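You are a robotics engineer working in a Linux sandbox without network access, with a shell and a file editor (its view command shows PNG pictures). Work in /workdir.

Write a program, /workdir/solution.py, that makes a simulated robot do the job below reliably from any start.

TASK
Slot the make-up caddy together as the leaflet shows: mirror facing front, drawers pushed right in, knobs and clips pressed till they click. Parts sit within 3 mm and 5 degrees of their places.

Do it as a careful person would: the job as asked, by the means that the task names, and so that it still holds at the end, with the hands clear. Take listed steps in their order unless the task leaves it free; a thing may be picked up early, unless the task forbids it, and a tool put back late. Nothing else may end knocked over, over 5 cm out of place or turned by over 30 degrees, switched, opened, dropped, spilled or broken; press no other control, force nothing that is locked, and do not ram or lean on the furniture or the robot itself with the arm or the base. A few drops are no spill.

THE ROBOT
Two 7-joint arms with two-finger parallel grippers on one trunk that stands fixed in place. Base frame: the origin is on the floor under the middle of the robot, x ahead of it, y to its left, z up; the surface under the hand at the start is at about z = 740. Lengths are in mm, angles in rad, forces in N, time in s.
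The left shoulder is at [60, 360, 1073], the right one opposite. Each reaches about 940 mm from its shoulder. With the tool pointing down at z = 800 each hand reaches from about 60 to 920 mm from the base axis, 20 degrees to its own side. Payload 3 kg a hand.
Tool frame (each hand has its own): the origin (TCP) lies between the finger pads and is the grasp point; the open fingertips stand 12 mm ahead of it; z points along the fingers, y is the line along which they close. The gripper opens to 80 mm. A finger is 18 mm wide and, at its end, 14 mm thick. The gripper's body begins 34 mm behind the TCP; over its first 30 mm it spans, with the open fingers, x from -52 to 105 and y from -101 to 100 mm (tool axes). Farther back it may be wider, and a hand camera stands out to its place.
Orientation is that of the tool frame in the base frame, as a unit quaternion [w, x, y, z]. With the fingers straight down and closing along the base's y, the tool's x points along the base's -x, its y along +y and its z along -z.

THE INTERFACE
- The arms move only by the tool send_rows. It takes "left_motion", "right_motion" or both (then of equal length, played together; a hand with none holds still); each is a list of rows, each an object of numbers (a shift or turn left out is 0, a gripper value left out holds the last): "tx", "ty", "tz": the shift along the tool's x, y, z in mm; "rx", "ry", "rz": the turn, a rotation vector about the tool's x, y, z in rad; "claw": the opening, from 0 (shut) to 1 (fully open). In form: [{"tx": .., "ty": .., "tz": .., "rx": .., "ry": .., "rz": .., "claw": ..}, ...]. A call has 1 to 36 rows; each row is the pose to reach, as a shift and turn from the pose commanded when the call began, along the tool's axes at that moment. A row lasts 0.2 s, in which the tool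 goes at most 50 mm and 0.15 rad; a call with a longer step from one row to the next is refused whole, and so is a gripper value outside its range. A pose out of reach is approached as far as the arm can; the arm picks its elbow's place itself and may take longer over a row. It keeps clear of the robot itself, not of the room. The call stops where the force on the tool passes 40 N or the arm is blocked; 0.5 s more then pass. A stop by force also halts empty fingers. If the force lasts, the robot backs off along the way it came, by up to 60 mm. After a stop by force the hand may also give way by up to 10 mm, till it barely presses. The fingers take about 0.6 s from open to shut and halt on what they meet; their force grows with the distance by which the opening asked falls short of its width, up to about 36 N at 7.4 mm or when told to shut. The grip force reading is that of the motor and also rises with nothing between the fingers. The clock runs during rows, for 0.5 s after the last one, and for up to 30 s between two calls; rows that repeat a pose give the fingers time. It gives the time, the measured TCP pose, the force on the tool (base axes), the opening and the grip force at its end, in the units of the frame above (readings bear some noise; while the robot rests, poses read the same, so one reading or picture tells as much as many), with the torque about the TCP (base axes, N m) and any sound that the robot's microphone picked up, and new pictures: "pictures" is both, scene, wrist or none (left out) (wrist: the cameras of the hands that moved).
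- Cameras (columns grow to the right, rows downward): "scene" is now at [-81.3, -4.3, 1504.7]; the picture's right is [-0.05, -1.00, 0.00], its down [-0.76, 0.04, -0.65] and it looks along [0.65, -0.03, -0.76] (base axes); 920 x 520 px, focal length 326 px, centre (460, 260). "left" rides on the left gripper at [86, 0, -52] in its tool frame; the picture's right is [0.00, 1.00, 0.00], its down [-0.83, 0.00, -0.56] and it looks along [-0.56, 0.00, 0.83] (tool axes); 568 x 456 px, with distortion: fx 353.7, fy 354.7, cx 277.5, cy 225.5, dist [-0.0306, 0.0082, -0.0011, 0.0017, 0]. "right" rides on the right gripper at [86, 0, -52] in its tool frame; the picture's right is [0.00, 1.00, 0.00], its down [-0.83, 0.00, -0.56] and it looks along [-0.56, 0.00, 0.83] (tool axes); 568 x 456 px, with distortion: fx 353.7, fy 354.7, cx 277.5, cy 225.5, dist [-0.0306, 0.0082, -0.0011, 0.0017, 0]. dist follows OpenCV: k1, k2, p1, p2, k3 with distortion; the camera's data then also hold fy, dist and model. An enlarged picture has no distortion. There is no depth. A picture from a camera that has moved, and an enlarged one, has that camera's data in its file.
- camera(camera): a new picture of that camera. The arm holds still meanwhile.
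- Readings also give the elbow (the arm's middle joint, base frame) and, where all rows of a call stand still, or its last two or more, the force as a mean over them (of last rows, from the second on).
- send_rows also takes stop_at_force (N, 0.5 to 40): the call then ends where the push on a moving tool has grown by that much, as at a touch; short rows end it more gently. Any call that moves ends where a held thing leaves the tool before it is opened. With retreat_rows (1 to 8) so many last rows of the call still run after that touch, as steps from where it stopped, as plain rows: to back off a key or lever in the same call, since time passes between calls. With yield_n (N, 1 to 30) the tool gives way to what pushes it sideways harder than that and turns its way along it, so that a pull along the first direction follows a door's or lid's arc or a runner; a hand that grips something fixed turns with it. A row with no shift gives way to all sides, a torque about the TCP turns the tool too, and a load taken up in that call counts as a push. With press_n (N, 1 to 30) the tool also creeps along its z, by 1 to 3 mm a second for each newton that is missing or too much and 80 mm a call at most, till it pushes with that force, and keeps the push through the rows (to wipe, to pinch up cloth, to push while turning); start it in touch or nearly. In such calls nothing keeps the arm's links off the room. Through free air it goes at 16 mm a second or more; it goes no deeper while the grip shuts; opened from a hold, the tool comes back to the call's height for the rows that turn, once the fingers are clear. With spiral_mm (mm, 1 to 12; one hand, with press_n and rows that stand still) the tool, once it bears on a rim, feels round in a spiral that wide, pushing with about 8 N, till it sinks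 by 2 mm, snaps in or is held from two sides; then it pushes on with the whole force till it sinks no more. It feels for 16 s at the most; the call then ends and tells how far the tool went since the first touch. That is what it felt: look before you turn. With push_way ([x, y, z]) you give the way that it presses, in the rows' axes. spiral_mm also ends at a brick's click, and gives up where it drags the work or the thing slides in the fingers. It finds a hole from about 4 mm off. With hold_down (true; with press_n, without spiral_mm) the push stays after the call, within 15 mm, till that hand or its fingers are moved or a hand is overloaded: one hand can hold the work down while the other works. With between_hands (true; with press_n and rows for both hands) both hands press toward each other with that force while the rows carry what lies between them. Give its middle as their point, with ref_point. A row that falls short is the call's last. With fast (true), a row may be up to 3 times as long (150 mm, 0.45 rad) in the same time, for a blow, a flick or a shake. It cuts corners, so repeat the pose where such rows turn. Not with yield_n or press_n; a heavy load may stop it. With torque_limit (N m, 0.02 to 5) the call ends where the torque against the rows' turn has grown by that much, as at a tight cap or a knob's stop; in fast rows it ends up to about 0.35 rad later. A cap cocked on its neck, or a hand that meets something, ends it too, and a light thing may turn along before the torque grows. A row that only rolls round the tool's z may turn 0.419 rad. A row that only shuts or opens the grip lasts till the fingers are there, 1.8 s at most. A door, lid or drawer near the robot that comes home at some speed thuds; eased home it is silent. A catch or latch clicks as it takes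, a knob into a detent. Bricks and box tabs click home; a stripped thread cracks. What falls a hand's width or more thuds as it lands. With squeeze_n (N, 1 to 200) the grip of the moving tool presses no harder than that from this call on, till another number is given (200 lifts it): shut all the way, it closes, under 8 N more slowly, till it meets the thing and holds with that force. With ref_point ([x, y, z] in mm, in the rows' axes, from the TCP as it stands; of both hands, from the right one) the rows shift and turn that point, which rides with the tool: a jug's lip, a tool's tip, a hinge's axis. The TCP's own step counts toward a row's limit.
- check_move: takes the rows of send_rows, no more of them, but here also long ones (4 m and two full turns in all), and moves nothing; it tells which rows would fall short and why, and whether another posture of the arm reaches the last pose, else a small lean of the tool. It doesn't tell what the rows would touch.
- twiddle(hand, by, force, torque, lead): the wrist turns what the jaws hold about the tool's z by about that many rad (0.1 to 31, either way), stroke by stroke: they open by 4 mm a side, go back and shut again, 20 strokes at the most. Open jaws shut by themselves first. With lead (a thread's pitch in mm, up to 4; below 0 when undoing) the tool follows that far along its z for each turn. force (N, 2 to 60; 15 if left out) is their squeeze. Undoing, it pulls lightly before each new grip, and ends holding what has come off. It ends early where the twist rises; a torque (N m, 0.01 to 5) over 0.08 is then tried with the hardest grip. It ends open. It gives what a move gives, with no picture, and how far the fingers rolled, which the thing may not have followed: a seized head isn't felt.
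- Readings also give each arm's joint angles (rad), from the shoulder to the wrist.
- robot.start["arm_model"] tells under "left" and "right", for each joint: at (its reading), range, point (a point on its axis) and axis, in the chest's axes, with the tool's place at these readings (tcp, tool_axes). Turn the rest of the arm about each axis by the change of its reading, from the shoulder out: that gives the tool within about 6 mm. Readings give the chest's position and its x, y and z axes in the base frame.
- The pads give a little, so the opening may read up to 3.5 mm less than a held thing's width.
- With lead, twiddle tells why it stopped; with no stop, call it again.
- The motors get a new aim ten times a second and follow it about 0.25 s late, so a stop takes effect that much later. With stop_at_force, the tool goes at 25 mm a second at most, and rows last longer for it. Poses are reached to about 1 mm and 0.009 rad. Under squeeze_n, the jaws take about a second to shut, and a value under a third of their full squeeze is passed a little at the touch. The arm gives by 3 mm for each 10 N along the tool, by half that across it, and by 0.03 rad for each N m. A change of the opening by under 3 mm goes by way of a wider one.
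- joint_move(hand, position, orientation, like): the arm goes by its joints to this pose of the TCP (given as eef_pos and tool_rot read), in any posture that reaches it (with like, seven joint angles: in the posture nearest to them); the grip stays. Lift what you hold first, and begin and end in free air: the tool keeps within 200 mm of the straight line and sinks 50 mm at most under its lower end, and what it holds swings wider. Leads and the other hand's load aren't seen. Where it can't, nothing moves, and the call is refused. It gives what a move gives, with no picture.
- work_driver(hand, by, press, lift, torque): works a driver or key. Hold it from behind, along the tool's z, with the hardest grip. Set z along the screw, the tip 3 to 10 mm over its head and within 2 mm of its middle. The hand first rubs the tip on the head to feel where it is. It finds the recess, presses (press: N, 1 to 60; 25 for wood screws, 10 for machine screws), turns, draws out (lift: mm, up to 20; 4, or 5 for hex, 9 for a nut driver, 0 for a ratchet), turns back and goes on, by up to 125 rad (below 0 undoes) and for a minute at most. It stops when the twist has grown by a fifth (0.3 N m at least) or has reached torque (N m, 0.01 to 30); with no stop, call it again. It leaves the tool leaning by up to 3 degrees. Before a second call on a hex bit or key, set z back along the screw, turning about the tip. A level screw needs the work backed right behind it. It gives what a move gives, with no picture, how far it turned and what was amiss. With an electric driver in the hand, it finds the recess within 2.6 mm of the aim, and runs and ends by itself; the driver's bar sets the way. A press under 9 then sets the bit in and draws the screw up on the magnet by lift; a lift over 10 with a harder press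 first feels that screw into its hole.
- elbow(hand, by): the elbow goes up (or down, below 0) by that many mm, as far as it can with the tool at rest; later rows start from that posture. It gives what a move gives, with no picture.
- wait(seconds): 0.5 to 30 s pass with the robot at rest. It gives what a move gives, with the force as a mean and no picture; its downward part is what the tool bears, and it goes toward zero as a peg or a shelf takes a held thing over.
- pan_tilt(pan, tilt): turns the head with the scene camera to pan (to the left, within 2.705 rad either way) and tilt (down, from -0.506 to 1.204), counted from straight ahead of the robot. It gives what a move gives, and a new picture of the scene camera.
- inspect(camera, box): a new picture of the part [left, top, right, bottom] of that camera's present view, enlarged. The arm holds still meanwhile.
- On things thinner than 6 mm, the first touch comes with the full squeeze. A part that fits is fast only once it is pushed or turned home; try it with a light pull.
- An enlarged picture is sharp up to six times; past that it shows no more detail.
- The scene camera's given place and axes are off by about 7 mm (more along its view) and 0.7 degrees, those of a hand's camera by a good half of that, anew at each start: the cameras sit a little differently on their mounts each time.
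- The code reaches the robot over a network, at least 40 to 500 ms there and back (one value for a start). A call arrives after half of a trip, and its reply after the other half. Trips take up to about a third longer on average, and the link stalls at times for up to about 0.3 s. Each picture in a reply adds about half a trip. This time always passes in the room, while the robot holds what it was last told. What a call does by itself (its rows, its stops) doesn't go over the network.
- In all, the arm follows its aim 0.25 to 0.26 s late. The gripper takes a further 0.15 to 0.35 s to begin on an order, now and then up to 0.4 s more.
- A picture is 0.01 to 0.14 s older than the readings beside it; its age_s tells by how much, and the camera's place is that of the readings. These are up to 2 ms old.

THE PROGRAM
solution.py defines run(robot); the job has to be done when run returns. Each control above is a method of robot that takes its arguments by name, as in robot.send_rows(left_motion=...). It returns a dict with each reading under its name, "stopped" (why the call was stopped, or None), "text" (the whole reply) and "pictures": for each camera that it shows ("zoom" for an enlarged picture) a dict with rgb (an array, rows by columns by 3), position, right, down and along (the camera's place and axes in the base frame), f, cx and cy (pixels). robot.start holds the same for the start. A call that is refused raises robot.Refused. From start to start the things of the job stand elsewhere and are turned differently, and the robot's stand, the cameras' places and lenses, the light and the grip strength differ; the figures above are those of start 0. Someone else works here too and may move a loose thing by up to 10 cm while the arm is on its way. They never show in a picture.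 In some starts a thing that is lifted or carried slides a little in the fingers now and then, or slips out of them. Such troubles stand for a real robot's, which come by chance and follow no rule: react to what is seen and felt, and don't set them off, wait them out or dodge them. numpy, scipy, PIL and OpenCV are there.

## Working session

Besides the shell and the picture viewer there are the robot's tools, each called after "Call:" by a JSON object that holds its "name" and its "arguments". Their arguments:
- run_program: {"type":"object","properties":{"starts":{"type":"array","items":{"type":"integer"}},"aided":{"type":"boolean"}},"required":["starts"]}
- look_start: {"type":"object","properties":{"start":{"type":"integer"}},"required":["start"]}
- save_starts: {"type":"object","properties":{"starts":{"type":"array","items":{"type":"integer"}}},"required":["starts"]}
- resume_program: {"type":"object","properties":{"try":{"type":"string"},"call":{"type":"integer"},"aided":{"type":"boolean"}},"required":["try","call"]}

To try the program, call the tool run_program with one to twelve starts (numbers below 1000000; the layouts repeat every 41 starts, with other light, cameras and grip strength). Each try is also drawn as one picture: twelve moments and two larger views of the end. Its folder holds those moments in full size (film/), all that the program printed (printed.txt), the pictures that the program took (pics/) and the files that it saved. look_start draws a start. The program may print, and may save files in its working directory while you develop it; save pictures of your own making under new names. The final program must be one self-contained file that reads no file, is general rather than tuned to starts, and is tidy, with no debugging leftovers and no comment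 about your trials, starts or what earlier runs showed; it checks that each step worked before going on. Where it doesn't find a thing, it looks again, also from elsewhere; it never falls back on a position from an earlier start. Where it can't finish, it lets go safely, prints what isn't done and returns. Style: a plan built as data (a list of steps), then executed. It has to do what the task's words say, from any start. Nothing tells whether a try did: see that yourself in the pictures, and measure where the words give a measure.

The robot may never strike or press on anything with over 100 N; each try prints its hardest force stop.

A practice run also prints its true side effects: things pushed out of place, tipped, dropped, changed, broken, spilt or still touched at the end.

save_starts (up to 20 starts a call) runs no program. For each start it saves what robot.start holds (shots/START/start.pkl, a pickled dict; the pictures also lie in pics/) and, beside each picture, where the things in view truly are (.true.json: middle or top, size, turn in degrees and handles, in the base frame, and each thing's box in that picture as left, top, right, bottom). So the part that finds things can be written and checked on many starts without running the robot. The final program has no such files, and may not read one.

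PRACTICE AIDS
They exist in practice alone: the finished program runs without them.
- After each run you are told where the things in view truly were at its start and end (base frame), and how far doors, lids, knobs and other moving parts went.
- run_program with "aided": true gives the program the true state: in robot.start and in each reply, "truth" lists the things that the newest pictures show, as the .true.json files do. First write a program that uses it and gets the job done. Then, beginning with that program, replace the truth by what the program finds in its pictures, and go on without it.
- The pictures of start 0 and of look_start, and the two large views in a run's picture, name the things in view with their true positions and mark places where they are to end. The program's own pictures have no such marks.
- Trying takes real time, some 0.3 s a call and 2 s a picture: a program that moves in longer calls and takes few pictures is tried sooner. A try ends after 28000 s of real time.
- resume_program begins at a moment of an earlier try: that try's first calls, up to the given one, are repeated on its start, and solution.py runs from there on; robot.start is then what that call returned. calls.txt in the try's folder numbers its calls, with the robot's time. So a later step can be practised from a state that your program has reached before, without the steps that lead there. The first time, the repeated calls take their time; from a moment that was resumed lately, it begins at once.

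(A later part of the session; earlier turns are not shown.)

```bash
cd /workdir; ls runs/012_start0; cat runs/012_start0/log.txt | cut -c1-220
```

```text
calls.txt
f001.jpg
f001.pkl
f002.jpg
f002.pkl
f003.jpg
f003.pkl
f004.jpg
f004.pkl
f005.jpg
f005.pkl
f006.jpg
f006.pkl
f007.jpg
f007.pkl
f008.jpg
f008.pkl
f009.jpg
f009.pkl
f010.jpg
f010.pkl
f011.jpg
f011.pkl
f012.jpg
f012.pkl
f013.jpg
f013.pkl
f014.jpg
f014.pkl
f015.jpg
f015.pkl
f016.jpg
f016.pkl
f017.jpg
f017.pkl
f018.jpg
f018.pkl
f019.jpg
f019.pkl
f020.jpg
f020.pkl
f021.jpg
f021.pkl
f022.jpg
f022.pkl
f023.jpg
f023.pkl
f024.jpg
f024.pkl
f025.jpg
f025.pkl
f026.jpg
f026.pkl
f027.jpg
f027.pkl
film
film.png
log.txt
pics
printed.txt
solution.py
state01.pkl
== step 0 find the parts calls 0 clock 0 real 0
#1 1.2 l send_ n3 [  0.    0.  -35.4]   -> [ 580.1  189.  1070.6] F [0.6 0.4 0.4] T [-0.02  0.   -0.03] w 80.2  
#2 3.7 l joint n1 [0 0 0]   -> [ 339.6  390.3 1140.2] F [0.5 1.  0.4] T [ 0.01  0.   -0.01] w 80.2  
#3 4.8 r send_ n2 [ 0.  0. -1.]   -> [ 570.  -288.6 1072.9] F [0.8 0.1 0.1] T [ 0.   -0.01 -0.04] w 80.0  
#4 7.1 r joint n1 [0 0 0]   -> [ 339.5 -390.2 1139.8] F [ 0.2 -0.1 -0.4] T [ 0.02  0.04 -0.03] w 80.0  
  f001 5.8s | wall rack [-2.69 -0.8   3.52 -0.8   0.01 -0.51] sup 0.85 n 3325
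  f002 3.2s find base q 0.99 [ 480.14  -81.21  751.92    0.05   -0.07 -143.93]
#9 24.0 l joint n1 [0 0 0]   -> [416.7 -13.5 959.2] F [ 0.1  0.1 -0.1] T [0.   0.05 0.01] w 80.2  
  f003 0.6s | base [-6.79 15.09  3.63  0.16  0.22  0.53] sup 0.97 n 475
#11 28.5 l joint n1 [0 0 0]   -> [488.   22.4 898.9] F [-0.4  0.9 -0.1] T [ 0.02 -0.05  0.  ] w 80.2  
  f004 0.3s | base [ 2.27  4.24 -0.14  0.24 -0.07  0.04] sup 0.98 n 475
#13 33.7 l joint n1 [0 0 0]   -> [346.2 -35.6 941. ] F [0.3 0.2 0.2] T [ 0.02  0.02 -0.04] w 80.2  
  f005 0.4s | base [-2.17 -5.91 -0.19 -0.31  0.1   0.02] sup 0.99 n 475
#15 36.9 l joint n1 [0 0 0]   -> [455.8 -63.9 922.2] F [0.  0.2 0.4] T [ 0.   -0.02 -0.03] w 80.2  
  f006 0.3s | base [ 1.34 -0.48  1.07  0.05  0.05 -0.03] sup 1.00 n 364
#17 40.4 l joint n1 [0 0 0]   -> [398.1  13.8 884. ] F [-0.1 -0.9 -0.5] T [0.03 0.01 0.03] w 80.2  
  f007 0.2s | base [-2.16  3.28 -1.5  -0.09 -0.03 -0.12] sup 0.99 n 475
#19 44.0 l joint n1 [0 0 0]   -> [ 339.4  390.3 1140.1] F [-0.6  0.2 -0.9] T [-0.02 -0.03 -0.02] w 80.2  
#20 46.1 r joint n1 [0 0 0]   -> [ 396.7 -118.3  960.5] F [ 0.  -0.9  0.8] T [ 0.01 -0.02  0.  ] w 80.0  
  f008 0.4s | base [ 6.13 -1.93 -4.57 -0.12 -0.36  0.39] sup 1.00 n 420
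#22 49.6 r joint n1 [0 0 0]   -> [389.7 -67.6 892.3] F [-0.2  0.1  0.2] T [ 0.05 -0.03 -0.03] w 80.0  
  f009 0.3s | base [-0.62 -0.46  0.63  0.02  0.14 -0.11] sup 0.99 n 416
#24 52.5 r joint n1 [0 0 0]   -> [489.9 -66.8 917.4] F [-0.2  0.1 -0.8] T [-0.01 -0.01  0.03] w 80.0  
  f010 0.2s | base [-0.27 -0.04 -0.13  0.2  -0.15  0.09] sup 1.00 n 364
#26 56.1 r joint n1 [0 0 0]   -> [ 447.7 -151.4  892.8] F [-0.6 -1.2 -0.3] T [-0.03  0.02 -0.01] w 80.0  
  f011 0.3s | base [ 0.9   1.78  0.33 -0.1  -0.14  0.01] sup 0.98 n 393
#28 58.9 r joint n1 [0 0 0]   -> [ 465.8 -101.9  973.4] F [0.3 0.1 0. ] T [-0.01 -0.02 -0.03] w 80.0  
  f012 0.2s | base [ 0.1  -0.32 -0.31  0.05  0.12 -0.02] sup 1.00 n 364
#30 62.1 r joint n1 [0 0 0]   -> [ 388.2 -130.   877.1] F [-0.2  0.3  0.1] T [-0.05 -0.02  0.  ] w 80.0  
  f013 0.2s | base [ 0.49 -0.34  0.35 -0.13 -0.14 -0.07] sup 1.00 n 425
  ls [ 2.37 -0.46  4.86 -0.16  0.06  0.08  1.4   0.51 -1.45  0.09 -0.02  0.31  1.4  -1.29 -0.04 -0.01  0.02 -0.21] rms 0.2192795170584826
#32 66.9 r joint n1 [0 0 0]   -> [ 802.1 -190.3  987.2] F [-0.1  0.7 -0.6] T [-0.02 -0.02  0.  ] w 80.0  
#34 69.7 l joint n1 [0 0 0]   -> [ 489.7  191.6 1015.1] F [ 0.3  0.5 -0.7] T [ 0.   -0.01  0.01] w 80.2  
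  f014 1.5s | wall rack [-4.19 16.05  0.59  0.07 -0.    0.55] sup 0.90 n 3648
#36 74.0 l joint n1 [0 0 0]   -> [ 339.3  389.5 1139.7] F [-0.4  0.1  0.7] T [ 0.03 -0.03  0.02] w 80.2  
#37 77.7 r joint n1 [0 0 0]   -> [ 339.5 -390.2 1139.4] F [ 0.  -0.5  0. ] T [0.   0.   0.02] w 80.0  
  f015 1.6s find lower drawer q 0.98 [ 583.83 -301.53  739.98    0.21   -0.16  -98.46]
  f016 1.4s find upper drawer q 0.90 [ 557.03 -443.05  739.73   -0.22   -0.31  -66.47]
  f017 1.3s find cup q 0.80 [706.58 386.18 739.6    0.55  -0.99   4.61]
  f018 1.2s find shelf q 0.85 [ 727.45 -290.15  755.83   -0.      0.14   89.82]
  f019 8.3s find window board q 0.74 [ 725.29 -427.38  755.79   -0.02   -0.11  -90.19]
  f020 0.8s find left clip q 0.88 [ 606.26 -220.05  739.9     0.29    0.2   149.48]
  f021 0.5s find right clip q 0.82 [662.86 -32.04 740.19   0.32   0.15 169.56]
  f022 1.4s find lower knob q 0.81 [703.66 -71.65 756.25 179.92   1.67   0.23]
  f023 0.8s find upper knob q 0.66 [ 748.41 -100.53  761.79    0.27    0.18   -0.52]
== step 1 right post wall calls 39 clock 78 real 104
  grasp 0.0s right post wall (array([ 20.,   0., 150.]), 'z', array([ 0.17,  0.  , -0.98]), 'x', array([-0.98,  0.  , -0.17]), 0.3, 0)
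#40 99.3 l joint n1 [0 0 0]   -> [585.5 111.5 972.1] F [-0.4 -0.9 -0.5] T [-0.02 -0.04  0.  ] w 80.2  
#41 100.7 l send_ n1 [0 0 0] 0.625  -> [586.6 111.7 972.5] F [-0.6  0.   0.7] T [-0.01  0.02  0.03] w 50.0  
  f024 0.3s | wall rack [-0.45 -0.43  0.12 -0.02  0.12  0.18] sup 0.93 n 836
  f025 0.2s | right post wall [-0.05  0.01 -0.14  0.02  0.06  0.02] sup 0.97 n 238
#43 103.2 l send_ n1 [0 0 0] 0.2125  -> [586.5 111.8 972.5] F [ 0.7  0.7 -0.2] T [ 0.01 -0.01 -0.01] w 16.9  
#44 104.8 l send_ n4 [ 0.3  0.1 48.1]   -> [594.6 112.8 924.4] F [ 0.3  0.2 -0.6] T [-0.02  0.    0.04] w 16.9  
#45 105.9 l send_ n2 [-0.1 -1.  -0.7]   -> [593.7 111.4 925.6] F [ 0.3 -0.3 -0.3] T [-0.01  0.03 -0.04] w 16.9  
#46 107.1 l send_ n2 [-0.8  0.4  0.7]   -> [594.5 111.4 924.7] F [0.5 0.1 0.1] T [-0.02 -0.01  0.  ] w 16.9  
#47 109.2 l send_ n7 [-0.1  0.4 21.6]  {'stop_at_force': 8} -> [598.5 111.9 903.9] F [0.1 0.3 0.2] T [-0.01 -0.03  0.  ] w 16.9  
#48 110.4 l send_ n2 [ 0.3 -0.1  0.5]   -> [598.9 112.  902.5] F [-0.2  0.7 -0.4] T [0.   0.   0.04] w 16.9  
#49 111.6 l send_ n2 [ 0.4 -0.2 -1. ]   -> [597.5 112.  904.9] F [-0.1 -0.2 -0.8] T [-0.01  0.    0.01] w 16.9  
#50 112.7 l send_ n2 [-0.6 -0.2  1.6]   -> [598.8 111.9 902.7] F [-0.6  0.1 -0.2] T [0.   0.01 0.02] w 16.9  
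#51 114.0 l send_ n2 [ 0.4 -0.1 -0.8]   -> [597.7 111.9 903.9] F [0.1 0.6 0.8] T [-0.02  0.   -0.02] w 16.9  
#52 115.2 l send_ n2 [-0.5 -0.1  0.6]   -> [598.7 111.3 904.1] F [-0.2  0.2  0.3] T [-0.03  0.05  0.02] w 16.9  
#53 116.5 l send_ n1 [0 0 0] 0.0  -> [598.7 111.4 904.1] F [-0.2  0.7  0.6] T [0.   0.02 0.01] w 5.1  
#54 119.0 l send_ n9 [ -4.8  -0.  -27.6]  {'stop_at_force': 15} -> [599.8 111.5 931.5] F [ 0.1  0.1 -0.8] T [-0.01 -0.01 -0.02] w 5.1  
#55 120.8 l send_ n4 [-10.   -0.  -57.6]   -> [598.8 111.1 988.4] F [0.8 0.2 0.1] T [ 0.03 -0.02 -0.03] w 5.1  
#56 122.5 l joint n1 [0 0 0]   -> [ 449.9 -111.9 1011.8] F [ 0.5  0.4 -0.8] T [ 0.01 -0.04 -0.01] w 5.1  
  f026 0.3s | right post wall [ 0.17 -0.07  0.92 -0.07  0.33 -0.18] sup 0.98 n 232 | base [-0.16 -0.38 -0.   -0.    0.    0.16] sup 1.00 n 149
#58 124.5 l send_ n2 [-0.2  0.6 -1.1]   -> [ 451.4 -111.1 1012.6] F [-0.4 -0.2  0.9] T [-0.02 -0.02 -0.02] w 5.1  
#59 129.4 l send_ n21 [17.8 -0.8 96.1]  {'stop_at_force': 6} -> [ 450.7 -110.6  915. ] F [-0.5  0.4 -1.2] T [ 0.03  0.   -0.02] w 5.1  
#60 133.4 r joint n1 [0 0 0]   -> [ 412.2 -260.8  926.2] F [-0.1 -0.4 -0.1] T [-0.05 -0.04  0.  ] w 80.0  
  f027 0.6s | right post wall [ 0.47  0.07 -0.73  0.   -0.36  0.16] sup 0.96 n 631 | base [-0.04  0.62 -0.17  0.01  0.02 -0.06] sup 1.00 n 568
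#63 136.1 l send_ n2 [-0.5 -0.5  1.1]   -> [ 449.7 -111.7  914.1] F [ 0.2  0.8 -0.5] T [ 0.02 -0.01  0.01] w 5.1  
#64 137.2 l send_ n2 [-0.4  1.   0.1]   -> [ 451.2 -112.   914. ] F [-0.2 -1.  -0.7] T [ 0.   -0.01  0.01] w 5.1  
#65 138.3 l send_ n2 [ 0.7 -0.  -0.2]   -> [ 450.1 -110.5  914.7] F [-0.4  0.6 -0.6] T [ 0.01 -0.03  0.01] w 5.1  
#66 139.5 l send_ n2 [-1.  -0.1  0.8]   -> [ 451.6 -111.8  913.8] F [-0.9  0.1 -0.8] T [-0.04 -0.02  0.  ] w 5.1  
#67 140.6 l send_ n2 [ 0.8 -0.5 -0.4]   -> [ 450.4 -111.9  913.9] F [ 0.   0.4 -0.1] T [-0.02  0.01  0.02] w 5.1  
#68 143.0 l send_ n8 [ 2.5  0.5 13.1]  {'stop_at_force': 8.0} -> [ 450.6 -111.7  902.2] F [-0.2 -0.6  2.9] T [ 0.13  0.05 -0.06] w 5.1  
#69 146.7 r joint n1 [0 0 0]   -> [ 340.1 -390.  1139.4] F [ 0.1 -0.3  0.1] T [ 0.02 -0.02  0.02] w 80.0  
TROUBLE there is no way to slide the base
end clock 147 real 177 calls 69
wall rack None [577.64 174.7  740.08  -0.02   0.12   0.21]
right post wall left [  46.31    0.13  144.47   -0.04 -170.03    0.09]
left post wall wall rack [  0.  -21.   13.5  -0.    0.    0. ]
right side wall wall rack [ 0.  21.  13.5 -0.   0.   0. ]
left side wall wall rack [ 0.  63.  13.5 -0.   0.   0. ]
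pocket rack None [746.1  192.24 739.96   0.     0.     0.03]
right pocket front pocket rack [-45.  -48.   13.5  -0.    0.  -90. ]
left pocket front pocket rack [-45.   48.   13.5  -0.   -0.   90. ]
right divider pocket rack [  0.  -48.   13.5  -0.    0.  -90. ]
left divider pocket rack [ 0.  48.  13.5 -0.  -0.  90. ]
mirror pocket rack [ 44.   0.   6.  -0.   0. -90.]
back rack None [771.26 -74.74 739.96   0.     0.     0.03]
back board back rack [ 22.   0.   6.  -0.   0. -90.]
stand None [ 726.43 -358.77  739.96    0.      0.      0.03]
base None [ 477.26  -65.86  751.78   -0.01    0.04 -143.32]
lower drawer None [ 583.83 -301.53  739.98    0.21   -0.16  -98.46]
upper drawer None [ 557.03 -443.05  739.73   -0.22   -0.31  -66.47]
cup None [706.58 386.18 739.6    0.55  -0.99   4.61]
shelf None [ 727.45 -290.15  755.83   -0.      0.14   89.82]
window board None [ 725.29 -427.38  755.79   -0.02   -0.11  -90.19]
left clip None [ 606.26 -220.05  739.9     0.29    0.2   149.48]
right clip None [662.86 -32.04 740.19   0.32   0.15 169.56]
lower knob None [703.66 -71.65 756.25 179.92   1.67   0.23]
upper knob None [ 748.41 -100.53  761.79    0.27    0.18   -0.52]
```

```bash
cd /workdir; wc -l src/*; cat src/00* src/10* src/20*
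```

```text
  103 src/10_frames.py
  347 src/20_shapes.py
  292 src/30_vision.py
  210 src/40_arms.py
  164 src/50_bench.py
  110 src/60_survey.py
  280 src/70_skills.py
   36 src/90_plan.py
 1542 total
"""Slots the make-up caddy together with two arms.

Every part has a small solid model. The models are fitted to the edges in the
camera pictures, and the same models tell which grasps, views and paths are free.
Lengths are in mm, forces in N, and angles in degrees unless they are joint angles.
The caddy's frame has x to the right as seen from its front, y to its rear and
z = 0 on top of its base.
"""
import itertools
from contextlib import contextmanager
from dataclasses import dataclass

import cv2
import numpy as np
from scipy.optimize import least_squares
from scipy.spatial.transform import Rotation


class Trouble(Exception):
    """A step did not go as planned."""


# ---------------------------------------------------------------------- frames

def frame(x=0., y=0., z=0., rx=0., ry=0., rz=0.):
    """A 4x4 pose, turned about the fixed x, y and z axes in that order."""
    pose = np.eye(4)
    pose[:3, :3] = Rotation.from_euler('xyz', [rx, ry, rz], degrees=True).as_matrix()
    pose[:3, 3] = x, y, z
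    return pose


def unit(v):
    v = np.asarray(v, float)
    return v / np.maximum(np.linalg.norm(v, axis=-1, keepdims=True), 1e-12)


def aim(origin, z_axis, y_axis):
    """The pose at origin with the given z axis, and its y axis nearest to the given one."""
    z = unit(z_axis)
    x = unit(np.cross(y_axis, z))
    pose = np.eye(4)
    pose[:3] = np.column_stack([x, np.cross(z, x), z, origin])
    return pose


def inv(pose):
    return np.linalg.inv(pose)


def place(pose, points):
    """Points of a frame (or of each of several frames) in the frame's parent."""
    return np.asarray(points, float) @ np.swapaxes(pose[..., :3, :3], -1, -2) + (
        pose[:3, 3] if pose.ndim == 2 else pose[..., None, :3, 3])


def twist(step):
    """The pose (or poses) for a shift and a rotation vector in degrees."""
    step = np.asarray(step, float)
    pose = np.broadcast_to(np.eye(4), step.shape[:-1] + (4, 4)).copy()
    pose[..., :3, :3] = Rotation.from_rotvec(step[..., 3:], degrees=True).as_matrix()
    pose[..., :3, 3] = step[..., :3]
    return pose


def untwist(pose):
    turn = Rotation.from_matrix(pose[..., :3, :3]).as_rotvec(degrees=True)
    return np.concatenate([pose[..., :3, 3], turn], axis=-1)


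def gap(a, b):
    """Distance and angle between two poses."""
    step = untwist(inv(a) @ b)
    return np.linalg.norm(step[:3]), np.linalg.norm(step[3:])


def between(a, b, mm, degrees=10.):
    """Poses on the straight way from a (left out) to b, in steps of at most that size."""
    length, angle = gap(a, b)
    count = int(max(1, np.ceil(length / mm), np.ceil(angle / degrees)))
    return a @ twist(np.arange(1, count + 1)[:, None] / count * untwist(inv(a) @ b))


def shifted(pose, by):
    """The pose moved along its parent's axes."""
    return frame(*by) @ pose


def raised(pose, by):
    return shifted(pose, (0, 0, by))


def heading(pose):
    return np.degrees(np.arctan2(pose[1, 0], pose[0, 0]))


def backed(tool, by):
    """The tool's pose drawn back along its fingers."""
    return tool @ frame(z=-by)


def padded(points, margin):
    return np.vstack([points + margin * step for step in np.r_[np.eye(3), -np.eye(3)]])


# ---------------------------------------------------------------------- solids

def rectangle(x0, x1, y0, y1, cut=0.):
    """The corners of a rectangle, anticlockwise; cut takes that much off each corner."""
    if not cut:
        return [(x0, y0), (x1, y0), (x1, y1), (x0, y1)]
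    return [(x0, y0 + cut), (x0 + cut, y0), (x1 - cut, y0), (x1, y0 + cut),
            (x1, y1 - cut), (x1 - cut, y1), (x0 + cut, y1), (x0, y1 - cut)]


def rounded(x0, x1, y0, y1, radius):
    corners = [(x1 - radius, y1 - radius), (x0 + radius, y1 - radius),
               (x0 + radius, y0 + radius), (x1 - radius, y0 + radius)]
    return [(x + radius * np.cos(a), y + radius * np.sin(a)) for k, (x, y) in enumerate(corners)
            for a in np.radians(90 * k + np.linspace(0, 90, 5))]


def spaced(a, b, step):
    """Points spread evenly between a and b, half a step off both."""
    count = max(1, int(round(np.linalg.norm(np.subtract(b, a)) / step)))
    return np.add(a, (np.arange(count)[:, None] + .5) / count * np.subtract(b, a))


def thinned(items, most):
    return items[np.linspace(0, len(items) - 1, min(most, len(items))).astype(int)]


class Outline:
    """A polygon (anticlockwise) with holes, and a map of the distance to it."""
    CELL = .25

    def __init__(self, outer, holes=()):
        self.loops = [np.array(outer, float)] + [np.array(hole, float)[::-1] for hole in holes]
        self.low, self.high = self.loops[0].min(0), self.loops[0].max(0)
        self.map = None
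        self.plain = not holes and len(outer) == 4 and all(
            (np.isin(corner, [self.low, self.high])).all() for corner in self.loops[0])
        if not self.plain:
            columns, rows = np.ceil((self.high - self.low + 20) / self.CELL).astype(int)
            inside = np.zeros((rows, columns), np.uint8)
            cv2.fillPoly(inside, [np.int32((loop - self.low + 10) / self.CELL * 16) for loop in self.loops],
                         1, shift=4)
            within = cv2.distanceTransform(inside, cv2.DIST_L2, 5)
            without = cv2.distanceTransform(1 - inside, cv2.DIST_L2, 5)
            self.map = (without - within + inside) * self.CELL

    def distance(self, xy):
        if self.plain:
            return box_distance(np.maximum(self.low - xy, xy - self.high))
        near = np.clip(xy, self.low - 9, self.high + 9)
        cell = ((near - self.low + 10) / self.CELL + .5).astype(int)
        value, beyond = self.map[cell[..., 1], cell[..., 0]], np.linalg.norm(xy - near, axis=-1)
        return np.where(beyond > 0, np.sqrt(value ** 2 + beyond ** 2 + 18 * beyond), value)

    def sides(self):
        """Each side's two ends, its outward normal and that of the side before it."""
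        for loop in self.loops:
            ends = np.roll(loop, -1, 0)
            normals = unit((ends - loop)[:, ::-1] * [1, -1])
            yield from zip(loop, ends, normals, np.roll(normals, 1, 0))


def box_distance(excess):
    """Signed distance to a box, from how far a point lies outside it along each axis."""
    return np.linalg.norm(np.maximum(excess, 0), axis=-1) + np.minimum(excess.max(-1), 0)


def edge(a, b, one, other, hollow=False):
    """Samples of an edge: place, direction, the two faces' normals, is it sharp, is it hollow."""
    rest = np.r_[unit(np.subtract(b, a)), one, other, np.dot(one, other) < .8 or one is other, hollow]
    return [np.r_[point, rest] for point in spaced(a, b, 2.5)]


class Prism:
    """An outline drawn out along the z axis of the given pose."""

    def __init__(self, outer, z0, z1, holes=(), pose=np.eye(4)):
        self.outline, self.z0, self.z1 = Outline(outer, holes), z0, z1
        self.pose, self.back = pose, inv(pose)
        self.low, self.high = np.r_[self.outline.low, z0], np.r_[self.outline.high, z1]

    def distance(self, local):
        along = np.maximum(self.z0 - local[..., 2], local[..., 2] - self.z1)
        return box_distance(np.stack([self.outline.distance(local[..., :2]), along], -1))

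    def edges(self):
        rows = []
        for a, b, normal, before in self.outline.sides():
            for z, face in ((self.z0, (0, 0, -1)), (self.z1, (0, 0, 1))):
                rows += edge((*a, z), (*b, z), (*normal, 0), face)
            hollow = before[0] * normal[1] < before[1] * normal[0]
            rows += edge((*a, self.z0), (*a, self.z1), (*normal, 0), (*before, 0), hollow)
        return rows

    def skin(self, step):
        rim = np.vstack([np.vstack([a, spaced(a, b, step)]) for a, b, _, _ in self.outline.sides()])
        grid = np.stack(np.meshgrid(*[spaced([a], [b], step)[:, 0] for a, b in
                                      zip(self.outline.low, self.outline.high)]), -1).reshape(-1, 2)
        grid = grid[self.outline.distance(grid) < 0]
        levels = np.linspace(self.z0, self.z1, int(np.ceil((self.z1 - self.z0) / step)) + 1)
        layers = [(rim, z) for z in levels] + [(grid, self.z0), (grid, self.z1)]
        return np.vstack([np.c_[xy, np.full(len(xy), z)] for xy, z in layers])


class Turned:
    """A profile of (radius, z), from the bottom up, spun about the z axis."""
    pose = back = np.eye(4)

    def __init__(self, profile):
        self.profile = np.array(profile, float)
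        self.outline = Outline(np.vstack([self.profile, self.profile[::-1] * [-1, 1]]))
        (radius, z1), z0 = self.outline.high, self.outline.low[1]
        self.low, self.high = np.array([-radius, -radius, z0]), np.array([radius, radius, z1])

    def distance(self, local):
        return self.outline.distance(np.stack([np.hypot(local[..., 0], local[..., 1]), local[..., 2]], -1))

    def edges(self):
        def spun(rz, angle):
            return np.array([rz[0] * np.cos(angle), rz[0] * np.sin(angle), rz[1]])
        rows, half = [], np.pi / 20
        for a, b, normal, before in list(self.outline.sides())[:len(self.profile)]:
            hollow = before[0] * normal[1] < before[1] * normal[0]
            for angle in np.arange(20) * 2 * half:
                rows += edge(spun(a / [np.cos(half), 1], angle - half), spun(a / [np.cos(half), 1], angle + half),
                             spun(normal, angle), spun(before, angle), hollow)
                if b[0] > 0 and abs(normal[0]) > .3:
                    rows += edge(spun(a, angle), spun(b, angle), spun(normal, angle - half), spun(normal, angle + half))
        return rows

    def skin(self, step):
        rz = np.vstack([self.profile] + [spaced(a, b, step) for a, b in zip(self.profile, self.profile[1:])])
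        return np.vstack([np.c_[rz[:, :1] * [np.cos(a), np.sin(a)], rz[:, 1]] for a in np.arange(12) * np.pi / 6])


class Balls:
    pose = back = np.eye(4)

    def __init__(self, centres, radii):
        self.centres, self.radii = centres, radii
        self.low, self.high = (centres - radii[:, None]).min(0), (centres + radii[:, None]).max(0)

    def distance(self, local):
        return (np.linalg.norm(local[..., None, :] - self.centres, axis=-1) - self.radii).min(-1)


UPRIGHT = frame(rx=90)      # lays an outline into the x-z plane; its z is then the part's -y


def block(x0, x1, y0, y1, z0, z1):
    return Prism(rectangle(x0, x1, y0, y1), z0, z1)


def board(outline, thickness=5.):
    return Prism(outline, -thickness / 2, thickness / 2, pose=UPRIGHT)


def marking(loop, z, pose=np.eye(4)):
    """The edges of something drawn on, or cut into, a face that looks along the pose's z."""
    face = pose[:3, 2]
    corners = place(pose, [(*xy, z) for xy in loop])
    return [row for a, b in zip(corners, np.roll(corners, -1, 0)) for row in edge(a, b, face, face)]


class Shape:
    """Solids and markings that make up one rigid thing. rests are the ways in which it lies on the table,
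    each a pose and the range of turns about the vertical that look different."""

    def __init__(self, colour, solids, markings=(), rests=(), step=4.):
        self.colour, self.solids, self.rests = colour, solids, rests
        corners = np.vstack([place(s.pose, list(itertools.product(*zip(s.low, s.high)))) for s in solids])
        self.low, self.high = corners.min(0), corners.max(0)
        self.middle, self.size = (self.low + self.high) / 2, np.linalg.norm(self.high - self.low)
        self.edges, self.skin = np.zeros((0, 14)), None
        if step:
            self.skin = np.vstack([place(s.pose, s.skin(step)) for s in solids])
        if colour:
            tables = [np.array(rows) for rows in markings]
            for solid in solids:
                table = np.array(solid.edges())
                table[:, :12] = (table[:, :12].reshape(-1, 4, 3) @ solid.pose[:3, :3].T).reshape(-1, 12)
                table[:, :3] += solid.pose[:3, 3]
                tables.append(table)
            self.edges = np.vstack(tables)

    def nearness(self, points, within):
        """The distance from each point to the shape, capped at within."""
        result = np.full(len(points), float(within))
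        near = np.flatnonzero(((points > self.low - within) & (points < self.high + within)).all(1))
        for solid in self.solids if len(near) else ():
            result[near] = np.minimum(result[near], solid.distance(place(solid.back, points[near])))
        return result

    def hides(self, points, eye):
        """Which of the points the shape hides from an eye at that place."""
        hidden = np.zeros(len(points), bool)
        for solid in self.solids:
            start = place(solid.back, points)
            way = unit(place(solid.back, eye) - start) + 1e-9
            a, b = (solid.low - start) / way, (solid.high - start) / way
            enter = np.maximum(np.minimum(a, b).max(1), 0)
            leave = np.minimum(np.maximum(a, b).min(1), np.linalg.norm(place(solid.back, eye) - start, axis=1))
            cross = np.flatnonzero(leave > enter + .3)
            if len(cross):
                along = enter[cross, None] + (leave - enter)[cross, None] * np.linspace(.02, .98, 24)
                depth = solid.distance(start[cross, None] + along[..., None] * way[cross, None])
                hidden[cross[depth.min(1) < -.2]] = True
        return hidden


class Body:
    """A shape somewhere in the room, by itself or riding on a parent."""

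    def __init__(self, name, shape, pose=None, parent=None):
        self.name, self.shape, self.parent, self.local = name, shape, parent, pose
        self.home = np.eye(4)       # where it belongs in the caddy's frame

    @property
    def pose(self):
        return self.local if self.parent is None else self.parent.pose @ self.local

    @pose.setter
    def pose(self, pose):
        self.local = pose if self.parent is None else inv(self.parent.pose) @ pose

    @property
    def known(self):
        return self.local is not None and getattr(self.parent, 'known', True)

    @property
    def middle(self):
        return place(self.pose, self.shape.middle)

    @property
    def points(self):
        return place(self.pose, thinned(self.shape.skin, 400))

    def ride_on(self, parent):
        pose, self.parent = self.pose, parent
        self.pose = pose


def room_for(points, poses, obstacles, within):
    """How near the points, carried to each of the poses, come to the obstacles, up to within."""
    reach = np.linalg.norm(points, axis=1).max() + within
    result = np.full(len(poses), float(within))
    for body in obstacles:
        local = inv(body.pose) @ poses
        near = np.flatnonzero(body.shape.nearness(local[:, :3, 3], reach) < reach)
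        if len(near):
            found = body.shape.nearness(place(local[near], points).reshape(-1, 3), within)
            result[near] = np.minimum(result[near], found.reshape(len(near), -1).min(1))
    return result


# ---------------------------------------------------------------------- the kit

def tab(x0, x1):
    return [(x0, 0), (x0, -5), (x0 + 1.5, -7.5), (x1 - 1.5, -7.5), (x1, -5), (x1, 0)]


def notch(x, mouth, end, half=2.9):
    """A notch with a flared mouth, as met on the way anticlockwise round a board."""
    s = 1 if end < mouth else -1
    side = [(half + 2, mouth), (half, mouth - 4 * s), (half, end)]
    return [(x + s * dx, z) for dx, z in side] + [(x - s * dx, z) for dx, z in side[::-1]]


def post_wall(rail_side):
    outline = [(-58, 0), *tab(-36, 24), (58, 0), (58, 86.5), (56, 88.5), *notch(47, 88.5, 41.5), (33.6, 88.5),
               (29.8, 125), (29.8, 159), (28.3, 160.5), *notch(20, 160.5, 137.5), (11.3, 160.5), (9.8, 159),
               (9.8, 125), (6, 88.5), (-24, 88.5), (-24, 93), (-25.5, 95.3), (-42.5, 95.3), (-44, 93),
               (-44, 88.5), (-56, 88.5), (-58, 86.5)]
    return Shape('white', [board(outline), block(-50, 42, *sorted([2.5 * rail_side, 7.5 * rail_side]), 37.5, 42.5)])


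def pocket_board(top_line, notch_top):
    return Shape('pink', [board([(-36, 0), *tab(-26, 14), *notch(26, 0, notch_top), (36, 0), *top_line])])


def arch(half, shoulder, top):
    return [(half * np.cos(a), shoulder + (top - shoulder) * np.sin(a)) for a in np.linspace(0, np.pi, 17)]


ARROW = [(-10, -15), (10, -15), (10, -33), (25, -33), (0, -55), (-25, -33), (-10, -33)]
BASE = Shape('white', [block(-126, 126, -64, 64, -12, 0)], [marking(ARROW, 0)], [(frame(z=12), 360)])
RIGHT_POST_WALL, LEFT_POST_WALL = post_wall(1), post_wall(-1)
SIDE_WALL = Shape('white', [board([
    (-58, 0), *tab(-36, 24), (58, 0), (58, 80), (55, 84), *notch(47, 84, 41.5), (35, 84), (25, 80.5),
    (4.9, 67), *notch(0, 66, 31.5)[1:-1], (-4.9, 64), (-20, 58),
    (-41.1, 48), *notch(-46, 46, 21.5)[1:-1], (-50.9, 45), (-55, 45), (-58, 42)])])
BACK_BOARD = Shape('pink', [board([
    (-123.5, 0), *[p for x in (-113.5, -48.5, 48.5, 113.5) for p in notch(x, 0, 42.5)],
    (123.5, 0), (123.5, 81), (120.5, 84), (-120.5, 84), (-123.5, 81)])])
DIVIDER = pocket_board([(36, 61), (33, 64), (-36, 64)], 32.4)
POCKET_FRONT = pocket_board([(36, 41), (33, 44), (9.5, 44), (1, 37), (-13.5, 37), (-21.5, 44), (-36, 44)], 22.4)
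SHELF = Shape('pink', [Prism(rectangle(-45.5, 45.5, -47.5, 47.5), 0, 5,
                             [rounded(8, 33, -22, 22, 3), rounded(-33, -8, -22, 22, 3)])],
              rests=[(frame(z=16), 180)])
WINDOW_BOARD = Shape('white', [Prism(
    [(-60, -50.75), (60, -50.75), (60, 11), (45.5, 11), (45.5, 50.75), (-45.5, 50.75), (-45.5, 11), (-60, 11)], 0, 5,
    [rounded(-27, 27, -29, 31, 3), rectangle(45.7, 51.3, -37.3, -16.7), rectangle(-51.3, -45.7, -37.3, -16.7)])],
    rests=[(frame(z=16), 360)])
DRAWER = Shape('purple', [Prism(rectangle(-45, 45, -50, 50), 0, 37, [rectangle(-41.5, 41.5, -45, 46.5)]),
                          block(-41.5, 41.5, -45, 46.5, 0, 3)],
               [marking(rectangle(-3.2, 3.2, 15.3, 21.7), 50, UPRIGHT)], [(frame(), 360)])
MIRROR = Shape('purple', [board([
    (-42.3, 7), (-35.3, 0), (35.3, 0), (42.3, 7), (42.3, 26), (56, 26), (56, 38), (42.3, 38),
    *arch(42.3, 46, 74), (-42.3, 38), (-56, 38), (-56, 26), (-42.3, 26)])],
    [marking([(-36, 16.5), (36, 16.5), *arch(36, 45, 67)], 3, UPRIGHT)])
KNOB = Shape('brass', [Turned([(1.3, -6), (2, -4.5), (2, 0), (6, 0), (6, 1), (3, 1.2), (3, 6.5), (7, 9),
                               (7, 14.5), (5.5, 16)])], step=2,
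             rests=[(frame(z=22), 1), (frame(z=16, rx=180), 1), (frame(z=6.5, ry=88), 360)])
CLIP = Shape('brass', [block(-12, 12, -5, 5, 0, 12.7)], rests=[(frame(), 180)], step=2)
CUP = Shape('teal', [Prism(rounded(-24, 24, -19, 19, 6), 0, 100, [rounded(-21, 21, -16, 16, 3)])],
            rests=[(frame(), 180)])


def rack(length, width):
    return Shape('brown', [block(-length / 2, length / 2, -width / 2, width / 2, 0, 22)], step=8)


STAND = Shape('brown', [block(-54, 54, -123, 123, 0, 3)], step=8)

# The racks are screwed down together. Their frame lies on the table under the back board,
# with x away from the robot. Each rack is listed with the parts that stand in it.
RACKS = [
    ('wall rack', rack(134, 160), frame(-215, 250), [
        ('right post wall', RIGHT_POST_WALL, frame(0, -63, 13.5)), ('left post wall', LEFT_POST_WALL, frame(0, -21, 13.5)),
        ('right side wall', SIDE_WALL, frame(0, 21, 13.5)), ('left side wall', SIDE_WALL, frame(0, 63, 13.5))]),
    ('pocket rack', rack(126, 194), frame(-47, 267), [
        ('right pocket front', POCKET_FRONT, frame(-45, -48, 13.5, rz=-90)),
        ('left pocket front', POCKET_FRONT, frame(-45, 48, 13.5, rz=90)),
        ('right divider', DIVIDER, frame(0, -48, 13.5, rz=-90)), ('left divider', DIVIDER, frame(0, 48, 13.5, rz=90)),
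        ('mirror', MIRROR, frame(44, 0, 6, rz=-90))]),
    ('back rack', rack(80, 270), frame(-22, 0), [('back board', BACK_BOARD, frame(22, 0, 6, rz=-90))]),
    ('stand', STAND, frame(-67, -284), [])]

# What the hands keep away from, in the racks' frame.
SURROUNDINGS = [
    ('table', block(-580, 400, -490, 1500, -60, 0)),
    ('room wall', block(-900, 600, -700, -490, -700, 1200)),
    ('leaflet', Prism([(22, 0), (400, 0), (400, 260), (171, 260)], -1200, 260, pose=UPRIGHT)),
    ('other things', block(-330, 400, 545, 1500, 0, 90))]
WORK_AREA = (-575, 20), (-485, 520)cat: 'src/00*': No such file or directory
```

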